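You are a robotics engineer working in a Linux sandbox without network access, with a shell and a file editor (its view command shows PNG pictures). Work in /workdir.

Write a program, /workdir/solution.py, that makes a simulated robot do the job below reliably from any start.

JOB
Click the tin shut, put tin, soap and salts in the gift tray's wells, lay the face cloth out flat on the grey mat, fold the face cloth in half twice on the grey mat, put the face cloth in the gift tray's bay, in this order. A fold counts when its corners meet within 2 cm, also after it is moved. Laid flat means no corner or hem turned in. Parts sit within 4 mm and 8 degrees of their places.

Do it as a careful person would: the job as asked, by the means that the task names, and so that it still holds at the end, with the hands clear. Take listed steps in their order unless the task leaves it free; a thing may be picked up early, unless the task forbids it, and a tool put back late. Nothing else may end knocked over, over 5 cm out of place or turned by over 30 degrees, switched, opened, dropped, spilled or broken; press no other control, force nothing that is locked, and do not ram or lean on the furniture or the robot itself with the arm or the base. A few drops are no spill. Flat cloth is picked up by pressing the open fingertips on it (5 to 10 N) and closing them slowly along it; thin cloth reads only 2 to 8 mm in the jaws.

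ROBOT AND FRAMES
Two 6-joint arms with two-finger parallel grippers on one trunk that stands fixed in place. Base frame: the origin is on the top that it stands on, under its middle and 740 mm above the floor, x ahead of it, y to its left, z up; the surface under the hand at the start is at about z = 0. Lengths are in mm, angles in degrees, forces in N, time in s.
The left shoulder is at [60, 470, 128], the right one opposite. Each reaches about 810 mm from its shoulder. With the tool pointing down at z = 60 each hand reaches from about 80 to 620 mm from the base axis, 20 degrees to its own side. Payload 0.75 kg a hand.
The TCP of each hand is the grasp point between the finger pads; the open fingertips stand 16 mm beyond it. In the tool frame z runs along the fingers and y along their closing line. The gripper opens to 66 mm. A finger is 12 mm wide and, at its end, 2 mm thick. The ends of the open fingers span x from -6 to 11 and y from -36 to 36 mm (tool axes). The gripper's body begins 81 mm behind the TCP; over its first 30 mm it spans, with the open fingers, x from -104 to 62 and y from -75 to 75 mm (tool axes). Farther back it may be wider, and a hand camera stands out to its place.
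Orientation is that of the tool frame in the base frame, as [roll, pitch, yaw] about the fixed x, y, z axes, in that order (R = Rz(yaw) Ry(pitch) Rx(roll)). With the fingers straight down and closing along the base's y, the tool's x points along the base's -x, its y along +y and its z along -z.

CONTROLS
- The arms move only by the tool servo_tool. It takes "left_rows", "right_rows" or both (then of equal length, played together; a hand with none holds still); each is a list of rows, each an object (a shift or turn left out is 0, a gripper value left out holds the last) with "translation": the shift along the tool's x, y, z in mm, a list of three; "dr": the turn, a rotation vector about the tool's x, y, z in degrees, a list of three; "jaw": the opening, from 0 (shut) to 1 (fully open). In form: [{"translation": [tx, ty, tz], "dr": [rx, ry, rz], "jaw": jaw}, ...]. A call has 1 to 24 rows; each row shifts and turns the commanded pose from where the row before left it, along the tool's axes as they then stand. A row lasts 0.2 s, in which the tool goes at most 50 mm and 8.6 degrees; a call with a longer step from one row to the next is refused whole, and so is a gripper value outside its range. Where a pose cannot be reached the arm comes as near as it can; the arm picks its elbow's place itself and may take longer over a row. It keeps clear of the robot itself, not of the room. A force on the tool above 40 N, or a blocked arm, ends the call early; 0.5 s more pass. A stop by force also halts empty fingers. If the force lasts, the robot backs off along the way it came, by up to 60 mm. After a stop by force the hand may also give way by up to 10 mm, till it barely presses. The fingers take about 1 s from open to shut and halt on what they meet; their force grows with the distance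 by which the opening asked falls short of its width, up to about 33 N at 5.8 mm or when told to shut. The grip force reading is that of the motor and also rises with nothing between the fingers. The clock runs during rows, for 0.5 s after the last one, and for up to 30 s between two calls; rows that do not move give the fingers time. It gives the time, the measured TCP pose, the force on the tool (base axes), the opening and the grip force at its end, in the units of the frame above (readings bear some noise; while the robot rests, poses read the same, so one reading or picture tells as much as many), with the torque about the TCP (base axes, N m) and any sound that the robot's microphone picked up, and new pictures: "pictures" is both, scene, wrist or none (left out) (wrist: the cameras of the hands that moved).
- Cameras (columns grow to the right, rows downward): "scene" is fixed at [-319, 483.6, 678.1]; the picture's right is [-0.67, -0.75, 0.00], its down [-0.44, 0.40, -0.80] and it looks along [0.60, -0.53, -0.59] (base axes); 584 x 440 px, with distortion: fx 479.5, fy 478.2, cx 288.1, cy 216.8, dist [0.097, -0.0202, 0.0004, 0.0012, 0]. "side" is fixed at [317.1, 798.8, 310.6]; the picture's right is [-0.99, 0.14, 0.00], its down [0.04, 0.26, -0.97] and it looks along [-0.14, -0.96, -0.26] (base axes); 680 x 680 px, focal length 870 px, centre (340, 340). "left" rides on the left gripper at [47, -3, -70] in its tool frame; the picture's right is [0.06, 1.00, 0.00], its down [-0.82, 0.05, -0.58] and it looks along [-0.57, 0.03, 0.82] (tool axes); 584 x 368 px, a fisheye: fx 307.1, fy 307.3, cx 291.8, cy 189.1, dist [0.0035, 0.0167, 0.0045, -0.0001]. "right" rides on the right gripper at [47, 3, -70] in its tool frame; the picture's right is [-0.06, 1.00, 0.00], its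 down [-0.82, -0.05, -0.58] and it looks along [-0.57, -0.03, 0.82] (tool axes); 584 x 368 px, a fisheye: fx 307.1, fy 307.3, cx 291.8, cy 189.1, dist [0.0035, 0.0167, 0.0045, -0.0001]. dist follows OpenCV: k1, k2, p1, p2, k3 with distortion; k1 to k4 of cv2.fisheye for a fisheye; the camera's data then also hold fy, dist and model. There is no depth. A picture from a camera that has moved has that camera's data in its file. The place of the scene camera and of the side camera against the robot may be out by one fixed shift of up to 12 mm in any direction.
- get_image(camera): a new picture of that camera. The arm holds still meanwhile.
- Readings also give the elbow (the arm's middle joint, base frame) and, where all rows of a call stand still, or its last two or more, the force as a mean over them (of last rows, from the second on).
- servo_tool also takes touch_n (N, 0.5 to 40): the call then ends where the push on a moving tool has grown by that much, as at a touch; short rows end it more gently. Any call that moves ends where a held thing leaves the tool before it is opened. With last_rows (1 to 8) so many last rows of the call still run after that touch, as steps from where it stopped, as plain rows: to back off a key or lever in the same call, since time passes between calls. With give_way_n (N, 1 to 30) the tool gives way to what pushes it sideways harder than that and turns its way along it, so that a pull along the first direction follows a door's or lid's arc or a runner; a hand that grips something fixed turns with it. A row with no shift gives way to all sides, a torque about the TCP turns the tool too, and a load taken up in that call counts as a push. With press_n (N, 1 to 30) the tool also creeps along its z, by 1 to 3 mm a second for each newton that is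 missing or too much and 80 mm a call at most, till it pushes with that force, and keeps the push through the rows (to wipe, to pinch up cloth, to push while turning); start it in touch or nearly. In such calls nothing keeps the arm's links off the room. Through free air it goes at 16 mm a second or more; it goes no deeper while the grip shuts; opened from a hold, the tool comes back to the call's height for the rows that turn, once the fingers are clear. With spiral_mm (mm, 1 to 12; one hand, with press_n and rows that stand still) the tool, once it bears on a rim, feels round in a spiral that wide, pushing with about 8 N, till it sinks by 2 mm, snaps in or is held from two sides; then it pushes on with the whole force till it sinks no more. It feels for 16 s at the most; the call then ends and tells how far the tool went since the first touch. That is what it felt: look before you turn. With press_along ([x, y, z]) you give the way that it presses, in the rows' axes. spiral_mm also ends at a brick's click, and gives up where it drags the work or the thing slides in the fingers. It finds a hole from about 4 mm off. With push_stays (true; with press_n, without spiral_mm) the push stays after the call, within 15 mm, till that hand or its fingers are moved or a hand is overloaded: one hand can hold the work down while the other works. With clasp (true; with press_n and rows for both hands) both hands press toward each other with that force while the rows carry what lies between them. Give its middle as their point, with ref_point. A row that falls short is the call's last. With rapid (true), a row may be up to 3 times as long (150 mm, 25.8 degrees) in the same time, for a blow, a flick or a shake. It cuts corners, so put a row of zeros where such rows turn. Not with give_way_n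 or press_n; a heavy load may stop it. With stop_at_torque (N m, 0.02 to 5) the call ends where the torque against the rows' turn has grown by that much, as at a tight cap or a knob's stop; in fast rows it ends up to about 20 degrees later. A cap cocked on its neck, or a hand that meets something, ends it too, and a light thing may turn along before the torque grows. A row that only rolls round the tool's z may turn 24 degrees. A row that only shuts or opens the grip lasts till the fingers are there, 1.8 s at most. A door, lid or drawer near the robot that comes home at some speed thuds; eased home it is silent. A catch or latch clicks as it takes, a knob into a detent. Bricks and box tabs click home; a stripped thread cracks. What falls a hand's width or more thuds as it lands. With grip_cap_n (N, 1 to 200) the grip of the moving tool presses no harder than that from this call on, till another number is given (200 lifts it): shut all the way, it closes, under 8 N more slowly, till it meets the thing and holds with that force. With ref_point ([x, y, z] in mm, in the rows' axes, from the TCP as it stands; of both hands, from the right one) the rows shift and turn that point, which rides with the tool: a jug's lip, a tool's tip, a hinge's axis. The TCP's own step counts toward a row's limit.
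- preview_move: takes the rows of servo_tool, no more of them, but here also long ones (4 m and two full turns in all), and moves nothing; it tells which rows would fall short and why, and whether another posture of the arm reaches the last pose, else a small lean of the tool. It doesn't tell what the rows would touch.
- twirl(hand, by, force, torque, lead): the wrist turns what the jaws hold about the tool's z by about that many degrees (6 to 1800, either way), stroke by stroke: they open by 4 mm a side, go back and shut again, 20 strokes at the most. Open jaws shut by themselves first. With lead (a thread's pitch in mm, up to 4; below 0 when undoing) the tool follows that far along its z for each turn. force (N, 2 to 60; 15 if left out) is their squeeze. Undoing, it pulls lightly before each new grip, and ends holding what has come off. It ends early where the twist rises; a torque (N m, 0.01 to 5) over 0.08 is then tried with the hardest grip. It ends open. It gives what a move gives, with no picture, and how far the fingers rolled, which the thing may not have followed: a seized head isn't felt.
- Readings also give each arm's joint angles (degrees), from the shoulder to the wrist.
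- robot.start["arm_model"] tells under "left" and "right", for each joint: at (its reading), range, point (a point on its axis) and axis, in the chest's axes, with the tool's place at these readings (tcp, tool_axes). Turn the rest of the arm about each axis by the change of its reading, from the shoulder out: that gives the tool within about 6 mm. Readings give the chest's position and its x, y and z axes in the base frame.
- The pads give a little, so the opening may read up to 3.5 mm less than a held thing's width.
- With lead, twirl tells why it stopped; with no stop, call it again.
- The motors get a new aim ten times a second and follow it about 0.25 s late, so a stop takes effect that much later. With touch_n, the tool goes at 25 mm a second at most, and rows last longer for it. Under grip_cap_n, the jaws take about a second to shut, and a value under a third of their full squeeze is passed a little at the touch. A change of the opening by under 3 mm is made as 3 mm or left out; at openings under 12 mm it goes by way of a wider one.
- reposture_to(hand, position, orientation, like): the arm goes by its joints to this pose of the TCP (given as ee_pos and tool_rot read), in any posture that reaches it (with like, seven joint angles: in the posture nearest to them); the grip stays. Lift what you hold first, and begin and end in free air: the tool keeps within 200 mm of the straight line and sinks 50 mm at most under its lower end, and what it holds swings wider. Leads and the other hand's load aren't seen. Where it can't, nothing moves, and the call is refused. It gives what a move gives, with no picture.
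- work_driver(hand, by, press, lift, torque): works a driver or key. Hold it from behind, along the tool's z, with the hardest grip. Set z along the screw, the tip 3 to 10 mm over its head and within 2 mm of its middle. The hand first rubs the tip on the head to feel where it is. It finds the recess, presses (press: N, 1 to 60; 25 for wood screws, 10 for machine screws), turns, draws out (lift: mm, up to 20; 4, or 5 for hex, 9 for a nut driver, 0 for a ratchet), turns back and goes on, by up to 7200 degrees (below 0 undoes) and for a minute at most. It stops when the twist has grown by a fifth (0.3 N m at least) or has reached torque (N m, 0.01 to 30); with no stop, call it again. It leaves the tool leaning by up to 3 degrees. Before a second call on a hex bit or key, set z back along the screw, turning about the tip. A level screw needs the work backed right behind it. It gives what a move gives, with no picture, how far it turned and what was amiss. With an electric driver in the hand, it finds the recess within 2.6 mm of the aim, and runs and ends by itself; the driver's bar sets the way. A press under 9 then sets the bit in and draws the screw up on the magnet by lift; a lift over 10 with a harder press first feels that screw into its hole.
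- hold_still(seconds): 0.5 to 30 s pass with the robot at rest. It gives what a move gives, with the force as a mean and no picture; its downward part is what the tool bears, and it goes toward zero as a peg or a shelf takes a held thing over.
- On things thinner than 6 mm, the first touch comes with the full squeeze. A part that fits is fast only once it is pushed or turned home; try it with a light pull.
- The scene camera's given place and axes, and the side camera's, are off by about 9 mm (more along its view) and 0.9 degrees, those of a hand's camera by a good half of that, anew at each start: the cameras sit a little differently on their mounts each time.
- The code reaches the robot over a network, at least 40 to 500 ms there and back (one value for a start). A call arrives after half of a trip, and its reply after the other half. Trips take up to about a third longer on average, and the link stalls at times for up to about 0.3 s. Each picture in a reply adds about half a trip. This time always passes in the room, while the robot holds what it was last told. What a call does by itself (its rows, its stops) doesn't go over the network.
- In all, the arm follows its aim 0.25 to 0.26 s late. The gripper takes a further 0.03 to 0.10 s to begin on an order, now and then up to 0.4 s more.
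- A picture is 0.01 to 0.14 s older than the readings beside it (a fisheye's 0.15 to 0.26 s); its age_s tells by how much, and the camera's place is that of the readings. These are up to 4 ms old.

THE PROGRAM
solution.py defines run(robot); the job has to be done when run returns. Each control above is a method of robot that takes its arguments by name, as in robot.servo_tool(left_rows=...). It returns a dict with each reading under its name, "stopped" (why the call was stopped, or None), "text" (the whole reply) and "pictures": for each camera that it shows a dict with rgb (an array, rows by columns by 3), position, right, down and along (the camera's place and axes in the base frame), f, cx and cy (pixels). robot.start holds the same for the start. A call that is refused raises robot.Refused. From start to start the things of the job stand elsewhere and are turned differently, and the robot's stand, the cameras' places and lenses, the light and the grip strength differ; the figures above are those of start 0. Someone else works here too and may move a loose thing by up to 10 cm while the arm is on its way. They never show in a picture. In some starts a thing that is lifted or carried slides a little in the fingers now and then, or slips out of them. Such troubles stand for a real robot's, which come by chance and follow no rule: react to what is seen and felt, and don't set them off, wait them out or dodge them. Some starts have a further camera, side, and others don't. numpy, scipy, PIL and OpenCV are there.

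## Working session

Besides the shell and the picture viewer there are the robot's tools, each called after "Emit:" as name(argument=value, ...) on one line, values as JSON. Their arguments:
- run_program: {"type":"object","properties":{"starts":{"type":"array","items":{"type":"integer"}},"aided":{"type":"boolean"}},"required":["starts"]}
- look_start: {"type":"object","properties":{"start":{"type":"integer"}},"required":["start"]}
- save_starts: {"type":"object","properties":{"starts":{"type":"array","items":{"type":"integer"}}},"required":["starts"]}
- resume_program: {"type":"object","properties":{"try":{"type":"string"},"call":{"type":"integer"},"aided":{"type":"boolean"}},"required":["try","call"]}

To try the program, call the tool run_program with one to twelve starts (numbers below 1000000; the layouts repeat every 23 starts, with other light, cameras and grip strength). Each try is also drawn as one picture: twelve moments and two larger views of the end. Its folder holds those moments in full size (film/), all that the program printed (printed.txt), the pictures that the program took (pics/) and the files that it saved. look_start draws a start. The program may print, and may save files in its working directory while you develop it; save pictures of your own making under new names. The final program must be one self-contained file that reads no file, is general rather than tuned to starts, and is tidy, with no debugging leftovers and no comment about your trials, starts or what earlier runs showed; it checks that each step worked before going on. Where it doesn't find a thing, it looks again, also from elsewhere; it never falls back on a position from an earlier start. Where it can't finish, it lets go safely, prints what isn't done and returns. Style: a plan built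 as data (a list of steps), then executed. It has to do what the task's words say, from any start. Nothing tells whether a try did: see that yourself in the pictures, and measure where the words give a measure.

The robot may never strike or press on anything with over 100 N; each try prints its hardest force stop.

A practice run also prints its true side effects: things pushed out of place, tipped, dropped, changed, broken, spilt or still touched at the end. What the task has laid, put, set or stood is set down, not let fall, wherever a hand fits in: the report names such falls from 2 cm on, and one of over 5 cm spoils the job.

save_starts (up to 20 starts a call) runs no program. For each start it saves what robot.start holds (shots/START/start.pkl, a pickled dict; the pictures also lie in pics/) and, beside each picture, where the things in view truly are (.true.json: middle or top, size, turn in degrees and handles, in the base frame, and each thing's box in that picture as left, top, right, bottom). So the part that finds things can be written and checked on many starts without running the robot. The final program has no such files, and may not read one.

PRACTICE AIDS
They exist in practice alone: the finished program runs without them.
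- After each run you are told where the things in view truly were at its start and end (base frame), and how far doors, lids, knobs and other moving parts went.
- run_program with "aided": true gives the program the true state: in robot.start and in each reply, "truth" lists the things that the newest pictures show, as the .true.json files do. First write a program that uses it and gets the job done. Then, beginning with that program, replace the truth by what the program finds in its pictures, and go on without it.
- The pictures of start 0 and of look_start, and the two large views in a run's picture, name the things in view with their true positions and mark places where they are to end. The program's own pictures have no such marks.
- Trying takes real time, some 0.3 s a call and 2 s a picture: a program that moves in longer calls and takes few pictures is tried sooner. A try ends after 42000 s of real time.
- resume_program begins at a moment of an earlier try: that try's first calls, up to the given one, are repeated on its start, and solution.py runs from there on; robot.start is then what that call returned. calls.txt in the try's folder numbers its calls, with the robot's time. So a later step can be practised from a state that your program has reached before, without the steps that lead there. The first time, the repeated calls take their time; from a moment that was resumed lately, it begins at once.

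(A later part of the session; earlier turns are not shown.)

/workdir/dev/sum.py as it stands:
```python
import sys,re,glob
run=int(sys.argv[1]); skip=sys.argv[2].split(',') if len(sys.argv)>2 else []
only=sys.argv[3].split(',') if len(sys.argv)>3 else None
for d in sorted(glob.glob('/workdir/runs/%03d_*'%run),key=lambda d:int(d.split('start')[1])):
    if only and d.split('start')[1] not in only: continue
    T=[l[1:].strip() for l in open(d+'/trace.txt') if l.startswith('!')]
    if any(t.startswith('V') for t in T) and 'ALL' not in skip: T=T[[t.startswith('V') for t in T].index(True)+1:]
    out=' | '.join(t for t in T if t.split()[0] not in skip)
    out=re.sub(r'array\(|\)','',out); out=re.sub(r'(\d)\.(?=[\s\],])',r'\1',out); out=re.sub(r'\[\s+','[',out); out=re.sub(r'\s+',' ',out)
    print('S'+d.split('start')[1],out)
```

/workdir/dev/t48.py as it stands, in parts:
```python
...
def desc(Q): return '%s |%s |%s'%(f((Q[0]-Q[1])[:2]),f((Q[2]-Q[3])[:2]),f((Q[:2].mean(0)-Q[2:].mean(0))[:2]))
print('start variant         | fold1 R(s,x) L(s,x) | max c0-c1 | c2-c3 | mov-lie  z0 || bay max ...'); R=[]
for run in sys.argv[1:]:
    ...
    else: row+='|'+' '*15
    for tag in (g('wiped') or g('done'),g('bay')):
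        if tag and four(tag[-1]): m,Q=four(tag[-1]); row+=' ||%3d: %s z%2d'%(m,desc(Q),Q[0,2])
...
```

```bash
cd /workdir && sed -i "s/for tag in (g('wiped') or g('done'),g('bay')):/for tag in (g('wiped') or g('done'),*(g(t) for t in TAGS)):/; s/^print('start variant/import os; TAGS=os.environ.get('T','bay').split(',')\nprint('start variant/" dev/t48.py && T=free,pat,swept python3 dev/t48.py 51; python3 dev/sum.py 51 sits,step,place,sheet,taut,open,down,apex,plan,corner,tray,free,pat,swept,done,wiped,stack,hang,laid,bay,took; grep -h -i 'stopped\|force stop\|above' runs/051_start{75,88}/trace.txt | cut -c1-250
```

```text
start variant         | fold1 R(s,x) L(s,x) | max c0-c1 | c2-c3 | mov-lie  z0 || bay max ...
 74 14 -1 -3 21     | 13  13   8  -7 || 23:  -8   7 |  8   3 |-14   3 z26 || 22:  -7   7 | 11   3 |-13   3 z37 || 22:  -6   6 | 11   2 |-14   4 z36 || 20:  -5   3 | 11   3 |-13   1 z36
 75 12 3 -7 25      | 11   5   8  -8 || 11:  -1   0 |  8   6 | -4   2 z22 || 19:  -7  -1 |  1 -11 | -7 -11 z28 || 20:  -7  -1 |  0 -11 | -6 -11 z28 || 21:  -8  -1 |  1 -11 | -6 -11 z27
 88 17 3 -7 21      | 18   8  15 -20 || 23:   1   4 | 15  16 | -1  -2 z24 || 23:   3   4 | 19  13 |  5  -2 z36 || 28:   2   3 | 20  20 |  6   0 z31 || 28:   3   1 | 19  21 |  7  -1 z30 trouble the first fold's corners do not meet
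 93 17 3 -7 21      | 23  15  14 -21 || 28:  -3   6 | 20  20 |  8   4 z20 || 25:   1  12 | 20  11 | 12  -0 z23 || 25:   1  10 | 19  11 | 13  -0 z23 || 26:   2   7 | 20  11 | 14  -3 z23 trouble the first fold's corners do not meet
 94 14 -1 -3 21     |271 -34 275  -2 || 31: -25 -17 |-10 -15 |  6   1 z15 || 25: -20 -15 |-11 -13 |  4  -3 z28 || 27: -21 -17 |-11 -11 |  3  -1 z21 || 32: -23 -23 |-17   9 |  5   3 z15 trouble the first fold's corners do not meet trouble the second fold's corners do not meet
 96 14 -1 -3 25     |272   2 275  23 || 99:  -1 -37 | 45   8 | 25  64 z19
 99 12 3 -7 21      | 10   2   5 -14 || 27: -13  -2 |  7  14 |  3  16 z22 || 17: -10   6 |  7   2 |  6  10 z29 || 17: -10   2 |  8   2 |  6   8 z29 || 22: -11  -7 | 10  -9 |  6 -13 z24
101 17 3 -7 25      | 20  13  13 -22 || 33:  -2   8 | 14  19 |  2  18 z24 || 40:   0  13 | 17  19 |  6  21 z29 || 40:   1  13 | 17  19 |  7  21 z30 || 38:   1  12 | 17  19 |  7  20 z30
104 12 3 -7 25      | 11   5   7 -10 || 18:  -7   3 |  7   9 | -9  -5 z24 || 20:  -4   7 |  4 -10 | -6 -12 z29 || 20:  -4   6 |  4 -10 | -6 -12 z29 || 20:  -4   6 |  4 -10 | -6 -12 z29
106 12 3 -7 21      | 12   7   9 -13 || 16: -11   5 | 10  12 | -0   2 z23 || 25:  -7   2 | 14 -12 |  2 -14 z28 || 25:  -8   2 | 14 -12 |  4 -14 z28 || 50: -10 -11 | 20 -15 |  8 -35 z10
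107 14 -1 -3 25     | 20  15  16 -15 || 25:  -5   8 | 19  11 |  9  10 z25 || 23:  -1  10 | 14   7 | 10   8 z31 || 24:   0  10 | 14   8 | 10   8 z31 || 24:   0  10 | 14   8 | 10   8 z31 trouble the gift tray would not slide
109 17 3 -7 25      |265  41 274   8 || 19:   5  -4 |-15 -11 |  5   4 z13 || 14:   2  -6 |-12   6 |  4  -2 z27 || 13:   2  -6 |-12   5 |  4  -2 z25 || 14:   3  -7 |-13   5 |  5  -1 z25 trouble the gift tray would not slide
S74 draw [194 -164] [-84 -136] | draw [277 -41] [55 90] | draw [356 -74] [72 16] | strip [283 139 293 143] 9.2 | square [142 136 149 142] 2.3
S75 draw [287 -313] [17 -47] | draw [213 -105] [-35 99] | draw [109 -145] [-22 -2] | strip [283 139 283 141] 6.7 | square [141 137 140 141] 4.5
S88 again the soap | again the salts | draw [112 -158] [-66 -9] | strip [284 142 291 138] 15.8 | trouble the first fold's corners do not meet | square [137 137 147 141] 6.6
S93 strip [283 140 302 140] 17.1 | trouble the first fold's corners do not meet | square [139 142 146 138] 4.5
S94 strip [288 142 299 139] 14.8 | trouble the first fold's corners do not meet | square [142 144 157 136] 19.6 | trouble the second fold's corners do not meet
S96 draw [319 -108] [130 118] | draw [214 -196] [-111 -101] | draw [346 -185] [88 2] | draw [186 -186] [-99 -3] | strip [281 142 276 129] 5.3 | square [145 134 156 145] 6.1
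S99 strip [284 142 278 138] 5.8 | square [142 160 148 136] 13.4
S101 again the soap | strip [286 142 291 139] 12.3 | square [144 161 145 140] 14.1
S104 again the soap | strip [284 140 281 139] 7.4 | square [138 140 144 142] 6.9
S106 strip [284 141 286 141] 9.1 | square [139 140 149 137] 3.2
S107 again the salts | strip [281 139 293 138] 11.6 | square [137 144 149 137] 6.4 | trouble the gift tray would not slide
S109 draw [325 -114] [86 77] | draw [175 -246] [-60 -53] | draw [119 -167] [-28 6] | strip [286 139 290 136] 11.6 | square [141 134 143 145] 4.5 | trouble the gift tray would not slide
#169 t394.6 w1311 R [ 196.5 -266.4   20.5] F[-1.  0.  1.] g47.6/1  stops so far: 1, the hardest at 47 N | stopped in row 8 (right hand): the force on the tool passed its limit at 47 N (the readings are from after the stop); the commanded pose is now 
#180 t433.6 w1498 R [ 191.9 -281.1   18.4] F[-2.  2.  1.] g48.4/0  stops so far: 1, the hardest at 47 N | stopped in row 8 (right hand): the force on the tool passed its limit at 47 N (the readings are from after the stop); the commanded pose is now 
```

```bash
cd /workdir && python3 dev/t36.py 51:106,51:104,51:75,51:74 took:2,hang,laid,free 4 0.9 80; python3 dev/sum.py 51 sits,step,place,sheet,taut,open,down,apex,plan,corner,tray,pat,swept,done,wiped,bay,strip,square,draw,again 106,104,75,74,107,101 | sed 's/.*| stack/stack/' ; grep -H snap runs/051_start{106,104,75,74,96,94,107,109}/trace.txt | sed 's/runs.051_//; s/.trace.txt://' | tr '\n' ' '
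```

```text
stack [158 -46 0 -88 13 1] [-1.7 -2.4] -22,10,26 -13,3,17 1,5,12 -7,2,6 | took 13.7 [10 -1 12] <4:22 al[-7 -3 6 3] ac[9 -3 -9 3] z[47 37 19 13] top47> | hang 12.9 <4:13 al[-1 0 4 -3] ac[6 -4 -6 4] z[240 228 205 204] top246> | laid 12.6 <4:22 al[-4 -4 4 4] ac[10 -2 -10 2] z[61 50 30 26] top61> | free <4:22 al[-10 -3 12 1] ac[5 -2 0 -3] z[37 26 17 12] top44>
stack [169 -109 0 -94 13 -4] [-3.8 0.2] -7,12,22 -6,12,15 2,14,10 -6,7,5 | took 10.0 [10 -3 11] <4:11 al[-5 -2 5 2] ac[4 -3 -1 -1] z[52 44 29 19] top52> | hang 9.0 <4:10 al[2 2 1 -6] ac[1 -4 2 2] z[236 226 210 201] top242> | laid 8.8 <4:11 al[-5 -3 5 4] ac[4 -3 0 0] z[66 57 43 31] top66> | free <4:19 al[-7 0 4 3] ac[-6 -5 0 11] z[28 19 15 9] top55>
stack [160 -100 0 -87 13 -0] [-3.5 -0.5] -7,35,24 -6,27,17 -2,22,11 -16,3,7 | took 9.2 [12 -4 13] <4:20 al[1 4 8 -12] ac[7 3 -6 -4] z[25 26 23 27] top43> | hang 8.5 <4:16 al[0 4 6 -10] ac[6 2 -4 -6] z[208 206 200 214] top235> | laid 8.5 <4:22 al[5 4 4 -14] ac[3 -1 -8 5] z[36 34 32 37] top46> | free <4:40 al[3 3 5 -12] ac[17 4 -1 -20] z[29 24 18 14] top44>
stack [160 -100 0 -90 13 -4] [-1.3 -2.5] -12,0,24 -5,-3,14 4,8,10 -3,-1,5 | took 10.7 [10 -1 10] <4:12 al[-5 -1 6 -1] ac[5 -2 1 -3] z[51 26 29 15] top51> | hang 9.0 <4:15 al[6 -2 5 -8] ac[2 -1 2 -3] z[231 207 206 199] top247> | laid 9.0 <4:12 al[-4 -2 7 -1] ac[5 -1 0 -3] z[63 39 42 23] top63> | free <4:20 al[-5 -1 5 1] ac[-2 -9 1 11] z[29 19 15 9] top43>
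stack [169 -91 0 -91 13 -0] [-2.1 -4.3] -10,10,23 1,5,15 1,11,10 -9,-1,4 | took 14.3 [9 -1 10] <4:17 al[-4 5 5 -6] ac[8 -7 -5 3] z[50 27 15 14] top50> | hang 12.7 <4:19 al[8 3 -1 -11] ac[5 -8 -3 5] z[236 210 200 205] top247> | laid 9.2 <4:14 al[-6 6 7 -6] ac[1 -5 4 0] z[67 47 35 31] top67> | free <4:25 al[-2 5 6 -8] ac[-6 -8 1 13] z[28 17 9 11] top44>
stack [162 -83 0 -91 13 -1] [-6.1 0.5] -4,20,25 1,12,16 -1,12,9 -20,1,7 | took 11.3 [6 -0 11] <4:17 al[1 5 5 -12] ac[6 1 -5 -1] z[36 37 30 18] top45> | hang 9.6 <4:23 al[3 8 5 -15] ac[5 0 -4 0] z[220 217 210 208] top238> | laid 9.3 <4:18 al[5 5 -1 -8] ac[4 -4 -8 8] z[49 48 40 31] top49> | free <4:23 al[4 5 2 -12] ac[9 -1 -1 -8] z[31 25 19 15] top45> | trouble the gift tray would not slide
start106#39 t117.7 w313 L [352.5 160.1  60.7] F[-2.  2. 17.] g0.0/25  heard: snap start106   snap 6 95 start106   snap 7 134 start106   snap 8 157 start106   snap 9 186 start106   snap 10 215 start104#35 t102.0 w266 L [227.1 261.2  61.4] F[-2.  3. 18.] g0.0/26  heard: snap start104   snap 6 90 start104   snap 7 115 start104   snap 8 139 start104   snap 9 165 start104   snap 10 195 start75#39 t113.2 w307 L [290.3 177.6  59.1] F[-1.  1. 16.] g0.0/24  heard: snap start75   snap 6 85 start75   snap 7 136 start75   snap 8 162 start75   snap 9 190 start75   snap 10 220 start74#39 t115.7 w295 L [294.4 168.1  61.4] F[-3.  4. 20.] g0.0/16  heard: snap start74   snap 6 85 start74   snap 7 155 start74   snap 8 190 start74   snap 9 216 start74   snap 10 246 start96#38 t121.1 w312 L [202.8 257.5  62. ] F[-2.  4. 19.] g0.0/15  heard: snap start96   snap 6 84 start96   snap 7 149 start96   snap 8 175 start96   snap 9 202 start96   snap 10 231 start94#38 t109.8 w298 L [245.2 242.3  59.9] F[-2.  2. 17.] g0.0/13  heard: snap start94   snap 6 84 start94   snap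 7 108 start94   snap 8 131 start94   snap 9 157 start94   snap 10 187 start107#39 t114.0 w292 L [233.5  54.4  62. ] F[-2.  4. 18.] g0.0/16  heard: snap start107   snap 6 108 start107   snap 7 132 start107   snap 8 155 start107   snap 9 181 start107   snap 10 210 start109#45 t130.3 w339 L [309.1  29.   61.2] F[-2.  2. 18.] g0.0/25  heard: snap start109   snap 6 109 start109   snap 7 158 start109   snap 8 181 start109   snap 9 207 start109   snap 10 236 
```

View /workdir/tmp/m1.png

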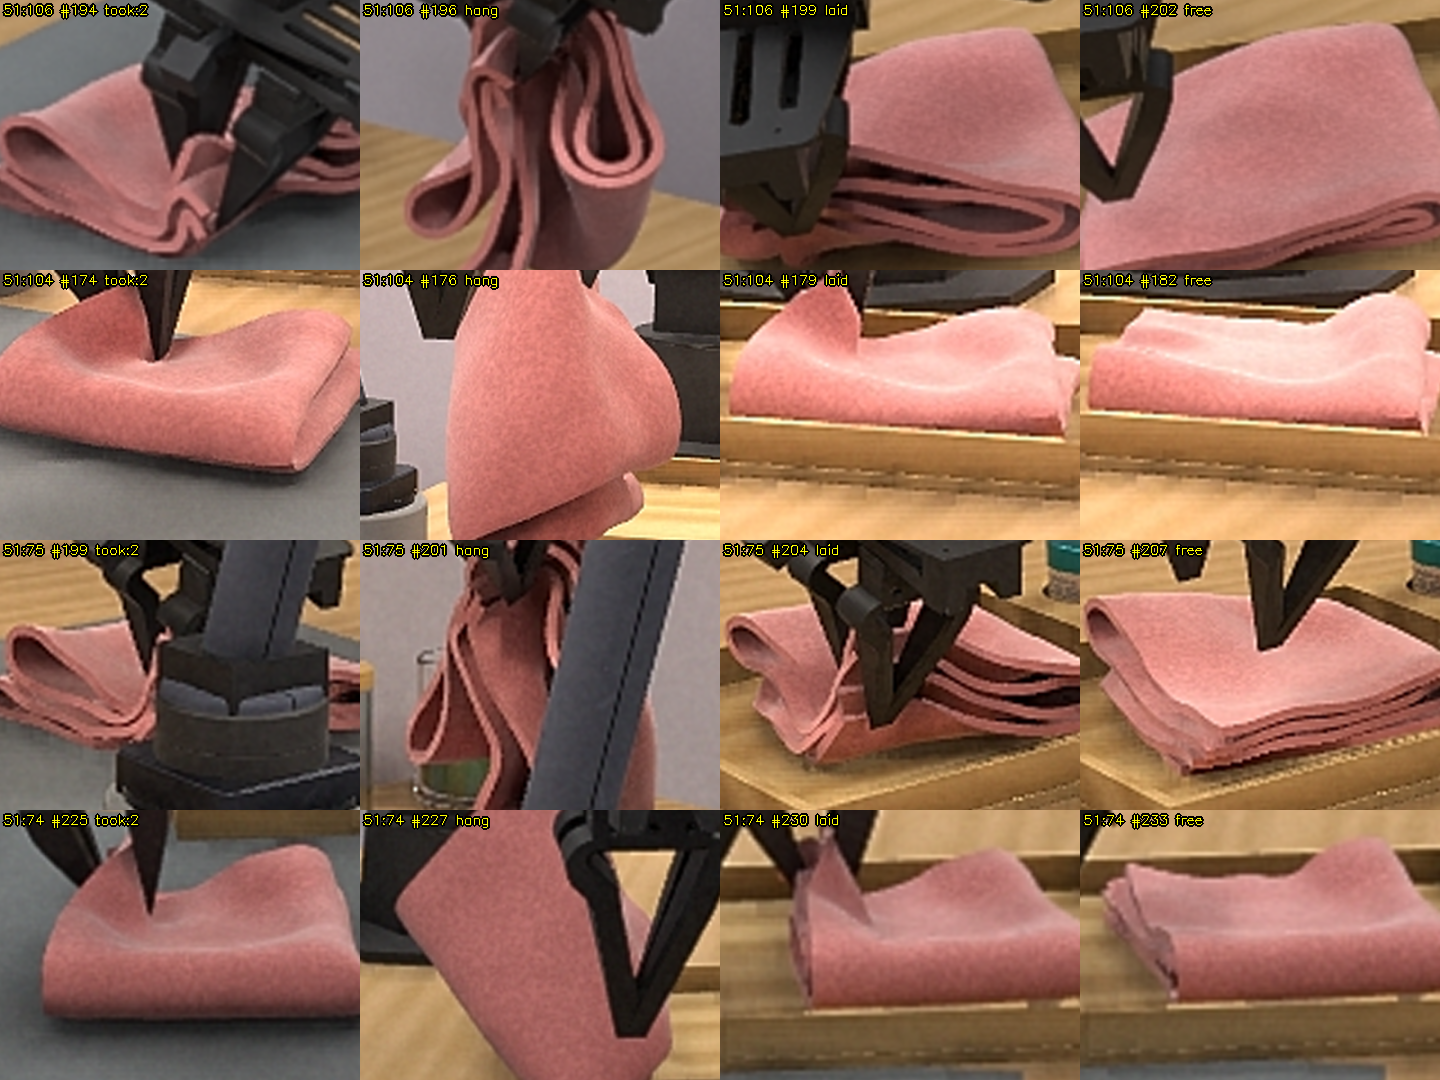

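```bash
cd /workdir; ls; ls dev src; wc -l src/*.py
```

```text
dev
pics
runs
shots
sim
solution.py
src
start0
tmp
dev:
build.sh
cals.json
cals.py
dry.py
e1.py
e10.py
e11.py
e12.py
e13.py
e14.py
e15.py
e16.py
e17.py
e18.py
e19.py
e2.py
e20.py
e21.py
e22.py
e3.py
e4.py
e5.py
e6.py
e7.py
e8.py
e9.py
ed.py
geo.py
kin.py
lib.py
logwrap.py
matfit.py
mkcal.py
mkrs.py
montage.py
pics.py
rs.py
seq.py
snap.py
stage.py
sum.py
t1.py
t10.py
t11.py
t12.py
t13.py
t14.py
t15.py
t16.py
t17.py
t18.py
t19.py
t2.py
t20.py
t21.py
t22.py
t23.py
t24.py
t25.py
t26.py
t27.py
t28.py
t29.py
t3.py
t30.py
t31.py
t32.py
t33.py
t34.py
t35.py
t36.py
t37.py
t38.py
t39.py
t4.py
t40.py
t41.py
t42.py
t43.py
t44.py
t45.py
t46.py
t47.py
t48.py
t5.py
t6.py
t7.py
t8.py
t9.py
tags.py
tell.py
trayfit.py
u.py
v.py
w.py
x.py
xlib.py
y.py

src:
a_base.py
b_rig.py
c_edges.py
d_world.py
e_cloth_view.py
f_parts_view.py
g_packer.py
h_hands.py
i_folder.py
z_plan.py
   291 src/a_base.py
    86 src/b_rig.py
   229 src/c_edges.py
   250 src/d_world.py
   174 src/e_cloth_view.py
   147 src/f_parts_view.py
   368 src/g_packer.py
   265 src/h_hands.py
   246 src/i_folder.py
    56 src/z_plan.py
  2112 total
```

```bash
cd /workdir; cat src/i_folder.py
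```

```text
# ---------------------------------------------------------------- laying out, folding and packing the cloth

class Folder:
    """The steps with the face cloth."""

    SKEW, OVER_RIGHT, OVER_LEFT, FOLDED_X = 12.0, 3.0, -7.0, 150.0
    INSET, SIDES = 50, (1, 0)

    def __init__(self, world, packer):
        self.world, self.packer, self.hands = world, packer, Hands(world)
        self.left, self.right = world.arms
        self.tray_home = self.goal = self.view = None

    # ------------------------------------------------------------ room on the mat

    def tray_edge(self):
        """How far to the right the tray reaches."""
        return carry(self.world.tray, raised(box_corners((0, 0), TRAY_SIZE), 0))[:, 1].min()

    def make_room(self):
        """Choose the cloth's place on the mat, and slide the tray off it if need be."""
        mat, slack = self.world.mat[:2, 3], (np.array(MAT_SIZE) - CLOTH_SIDE) / 2 - 14
        beside = self.tray_edge() - CLOTH_SIDE / 2 - 18
        self.goal = np.clip([215, beside if -186 < beside < -150 else -150], mat - slack, mat + slack)
        lack = self.goal[1] - beside
        if lack > 3:
            self.tray_home = self.world.tray[:2, 3] if self.tray_home is None else self.tray_home
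            self.packer.slide_tray(self.world.tray[:2, 3] + [0, lack + 25])

    def put_tray_back(self):
        if self.tray_home is not None:
            self.packer.slide_tray(self.tray_home)

    # ------------------------------------------------------------ seeing

    def find(self, point=None, height=CLOTH_HEIGHT, scale=1.0):
        """Look at the cloth where it is expected, else all over the table."""
        spots = [(self.right, self.goal + offset) for offset in ([80, -280], [0, 0], [220, -100], [120, -450])]
        spots += [(self.left, self.world.tray[:2, 3]), (self.left, np.array([400.0, 150.0]))]
        for arm, spot in ([] if point is None else [(self.right, point)]) + spots:
            self.view = self.hands.view(arm, spot, height, scale)
            if self.view is not None:
                return self.view
            scale = 1.0
        raise Trouble("the face cloth could not be found")

    def lies_flat(self):
        sheet = Sheet(self.view.outline)
        print("!  sheet %.2f" % (self.view.area / CLOTH_SIDE ** 2), sheet.sides.round(), "%.1f" % sheet.misfit, self.view.whole, tell(self))  # DEBUG
        return self.view.whole and sheet.misfit < 13 and np.abs(sheet.sides - CLOTH_SIDE).max() < 12

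    def overhang(self, sheet):
        return outside_box(carry(inverse(self.world.mat), raised(sheet.corners, 0)), (0, 0), MAT_SIZE).max()

    # ------------------------------------------------------------ laying out

    def draw_out(self):
        """Draw the heap by its best corner to the far left of the mat."""
        end = np.array([425.0, min(max(self.goal[1] + 115, -25), self.tray_edge() - 30)])
        corners = [corner for corner in self.view.corners() if corner.flaw < 6]
        print("   corners", [(c.point.round(), round(c.inward), round(float(c.flaw), 1)) for c in corners])  # DEBUG
        if corners:
            start = min(corners, key=lambda corner: corner.flaw + norm(corner.point - end) / 40).inside(22)
        else:
            start = self.view.front(unit(end - self.view.middle), 18)
        self.hands.slide({self.right: (start, end)})
        self.find(end + unit(start - end) * 150)

    def near_hem(self):
        """Two neighbouring corners, left and right, by which both hands can draw the cloth to its place."""
        corners = [corner for corner in self.view.corners() if corner.flaw < 6]
        print("   corners", [(c.point.round(), round(c.inward), round(float(c.flaw), 1)) for c in corners])  # DEBUG
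        pairs = [(a, b) for a in corners for b in corners
                 if 200 < norm(a.point - b.point) < 295 and abs(wrap(bearing(a.point - b.point) - 90)) < 60
                 and (self.view.middle - a.point) @ across(b.point - a.point) > 0
                 and self.hands.leaned(self.left, stance(a.inside(24), 0, -90), most=30) is not None]
        return min(pairs, default=None,
                   key=lambda pair: pair[0].flaw + pair[1].flaw + abs(bearing(pair[0].point - pair[1].point) - 90) / 3)

    def spread(self, hem):
        """Draw the hem taut and square to the mat, then toward the robot."""
        starts = [corner.inside(24) for corner in hem]
        ends = np.array([102.0, self.goal[1]]) + [[0, 133], [0, -128]]
        x = max(min(start[0] for start in starts) - 10, ends[0][0])
        self.hands.slide({arm: (start, np.array([x, end[1]]), end)
                          for arm, start, end in zip((self.left, self.right), starts, ends)})
        self.find(self.goal)

    def free_run(self, start, way, most):
        """How far a fingertip can draw the cloth that way before it nears the tray, the robot or the wall."""
        for length in range(0, int(most), 5):
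            point = start + way * (length + 5)
            if (point[0] > 530 and way[0] > 0 or point[0] < (110 if point[1] > -130 else 40) and way[0] < 0
                    or point[1] > self.tray_edge() - 28 and way[1] > 0 or point[1] < -580 and way[1] < 0
                    or not 175 < norm(point - self.right.base) < 660):
                return length
        return most

    def draw(self, way, length):
        start = self.view.front(way, 18)
        shift = way * self.free_run(start, way, length)
        print("!  draw", start.round(), shift.round())  # DEBUG
        self.hands.slide({self.right: (start, start + shift)})
        self.find(self.view.middle + shift)

    def move_by(self, shift):
        """Draw the flat cloth by a shift, or by as much of it as there is room for."""
        def gain(way):
            wanted = max(shift @ way, 0)
            return wanted ** 2 - (wanted - min(self.free_run(self.view.front(way, 18), way, wanted), wanted)) ** 2

        way = max((heading(bearing(shift) + more) for more in sorted(range(-60, 61, 15), key=abs)), key=gain)
        self.draw(way, shift @ way + 8)

    def unroll(self):
        """Draw the cloth away from what is turned under, which rolls out behind it."""
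        square = self.view.full_square()
        rim = np.vstack([line_edge(a, b, 10)[:, :2] for a, b in zip(square, np.roll(square, -1, 0))] + [square])
        lack = np.maximum(outside_polygon(rim, self.view.outline), 0.1)
        way = -unit(lack ** 2 @ (rim - square.mean(0)))
        length = 2 * lack.max() + 90
        short = length - self.free_run(self.view.front(way, 18), way, length)
        if short > 30:
            self.draw(-way, short)
        self.draw(way, length)

    def lay_flat(self):
        self.find()
        self.draw_out()
        self.smooth()

    def smooth(self):
        spread = False
        for attempt in range(8):
            if self.lies_flat():
                sheet = Sheet(self.view.outline)
                shift, askew = self.goal - sheet.middle, abs(bearing(sheet.ahead))
                print("!  place", shift.round(), round(askew), round(self.overhang(sheet)))  # DEBUG
                if askew < 11 and np.all(np.abs(shift) < [32, 22]) and self.overhang(sheet) < 3 * attempt + 2:
                    return
                if askew < 7:
                    self.move_by(shift)
                elif shift[0] < -45 and self.near_hem():
                    self.spread((sheet.corner(2), sheet.corner(3)))
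                else:
                    self.move_by(shift + [90, 0])
            elif self.near_hem() and not spread:
                self.spread(self.near_hem())
                spread = True
            else:
                self.unroll()
        raise Trouble("the face cloth would not lie flat")

    # ------------------------------------------------------------ folding

    def fold_once(self):
        """Turn the far hem over toward the robot, askew by what the second fold will take back."""
        sheet = Sheet(self.view.outline)
        far_right, far_left, near_left, near_right = sheet.corners
        side = unit(near_left - near_right)
        way, twist = across(side), math.degrees((self.OVER_LEFT - self.OVER_RIGHT) / CLOTH_SIDE)
        hems = [Hem(self.left, (far_left, far_right), (near_left, near_right), 25, 1,
                    side * self.SKEW + way * self.OVER_LEFT, twist),
                Hem(self.right, (far_right, far_left), (near_right, near_left), 25, 1,
                    side * self.SKEW + way * self.OVER_RIGHT, twist)]
        self.hands.turn_over(hems, self.FOLDED_X - min(near_left[0], near_right[0]) - Hem.DRAG)
        self.find(hems[0].lying - side * 140 - way * 70, 2 * LAYER - 3, 0.8)
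        strip = Sheet(self.view.outline)
        print("!  strip", strip.sides.round(), "%.1f" % strip.misfit)  # DEBUG
        if strip.misfit > 14 or strip.size[0] > 160 or not 265 < strip.size[1] < 300:
            raise Trouble("the first fold's corners do not meet")

    def fold_twice(self):
        """Turn the strip's right end over onto its left end."""
        strip = Sheet(self.view.outline)
        far_right, far_left, near_left, near_right = strip.corners
        hem = Hem(self.right, (near_right, far_right), (near_left, far_left), self.INSET, 2, length=strip.size[1])
        self.hands.turn_over([hem], min(near_left[1] + 70 - self.tray_edge(), near_right[1] + 335, 50))
        self.hands.wipe(hem)
        self.find(hem.lying + (hem.along - hem.way) * 70, 3 * LAYER, 0.65)
        square = Sheet(self.view.outline)
        print("!  square", square.sides.round(), "%.1f" % square.misfit)  # DEBUG
        if square.misfit > 16 or square.size.max() > 165:
            raise Trouble("the second fold's corners do not meet")

    # ------------------------------------------------------------ packing

    def corner_grip(self, square):
        """A pose that pinches an open edge beside the four corners, and the way from there into the cloth."""
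        corner, arm = square.corners[2], self.left
        legs = unit(square.corners[[1, 3]] - corner)
        for side, tilt, flip in product(self.SIDES, sorted(range(-28, 29, 4), key=abs), (0, 180)):
            along, inward = legs[side], legs[1 - side]
            point = corner + along * 31 + inward * 19
            pose = swung(stance(point, 0, arm.facing(point, bearing(along) + flip), along * tilt), inward * 13)
            if all(self.hands.fits(arm, shifted(pose, up=up)) for up in (0, 60)):
                return pose, inward
        raise Trouble("the folded face cloth is out of reach")

    def way_into_bay(self, grip, diagonal, middle):
        """The easiest path that lays the hanging cloth along a diagonal of the bay; `middle` is from the grip."""
        hands, tray, choices = self.hands, self.world.tray, []
        for quarter in range(4):
            spin = bearing(tray[:, 0]) + 45 + 90 * quarter - bearing(diagonal)
            turned = turn([0, 0, spin])[:2, :2]
            point = carry(tray, raised(BAY_CENTRE, 0))[:2] - turned @ middle
            end = stance(point, BAY_FLOOR + 13, self.left.facing(point, grip[3] + spin), turned @ grip[4:])
            path = [hands.leaned(self.left, shifted(end, turned @ diagonal * run, rise), most=21)
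                    for run, rise in ((165, 210), (165, 165), (150, 125), (100, 75), (50, 33), (16, 10), (0, 0))]
            if all(pose is not None for pose in path):
                choices.append((abs(end[3] - grip[3]) + 8 * norm(np.array(path)[:, 4:] - end[4:]).max(), path))
        if not choices:
            raise Trouble("the bay is out of reach")
        return min(choices, key=lambda choice: choice[0])[1]

    def pack(self):
        """Take the folded cloth by its four corners, so that they stay together, and lay it in the bay."""
        hands, arm, square = self.hands, self.left, Sheet(self.view.outline)
        self.packer.find_tray()
        corner, diagonal = square.corners[2], unit(square.middle - square.corners[2])
        grip, inward = self.corner_grip(square)
        path = self.way_into_bay(grip, diagonal, square.middle - grip[:2] - inward * 15)
        self.world.park(self.right)
        self.world.travel(arm, shifted(grip, up=60), jaw=FULL_GAP, rest=2, pictures="wrist")
        seen = hands.close_view(arm, 2.5 * LAYER).corner_near(corner, unit(square.corners[[1, 3]] - corner) * 70)
        print("!  stack", grip.round(), None if seen is None else (seen - corner).round(1), uv(self, across(square.ahead), seen))  # DEBUG
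        if seen is None:
            raise Trouble("the folded face cloth is not where it was")
        grip = shifted(grip, seen - corner)
        hands.pinch({arm: grip}, 14, 6, FULL_GAP)
        print("!  took", arm.gap, (arm.pose() - grip)[:3].round(), tell(self))  # DEBUG
        hands.carry({arm: [hands.reach(arm, shifted(grip, diagonal * run, rise))
                           for run, rise in ((3, 45), (25, 110), (70, 180), (90, 225))]}, 90)
        print("!  hang", arm.gap, tell(self))  # DEBUG
        self.world.travel(arm, path[0], height=225, speed=120)
        hands.carry({arm: path[1:]}, 90)
        print("!  laid", arm.gap, tell(self))  # DEBUG
        hands.rig.stay([arm], 5, jaw=FULL_GAP)
        hands.rise([arm])
        T = turn([0, 0, path[-1][3] - grip[3]])[:2, :2]  # DEBUG
        print("!  free", tell(self, T @ across(square.ahead)))  # DEBUG
        tidy(self, path[-1], T @ inward, T @ diagonal, T @ across(square.ahead))  # DEBUG
        self.view = hands.view(arm, carry(self.world.tray, raised(BAY_CENTRE, 0))[:2], BAY_FLOOR + 3 * LAYER, 0.65)
        print("!  bay", tell(self, unit(turn([0, 0, path[-1][3] - grip[3]])[:2, :2] @ across(square.ahead))), Sheet(self.view.outline).sides.round(), "%.1f" % Sheet(self.view.outline).misfit, (carry(inverse(self.world.tray), raised(self.view.middle, 0))[:2] - BAY_CENTRE).round())  # DEBUG
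```

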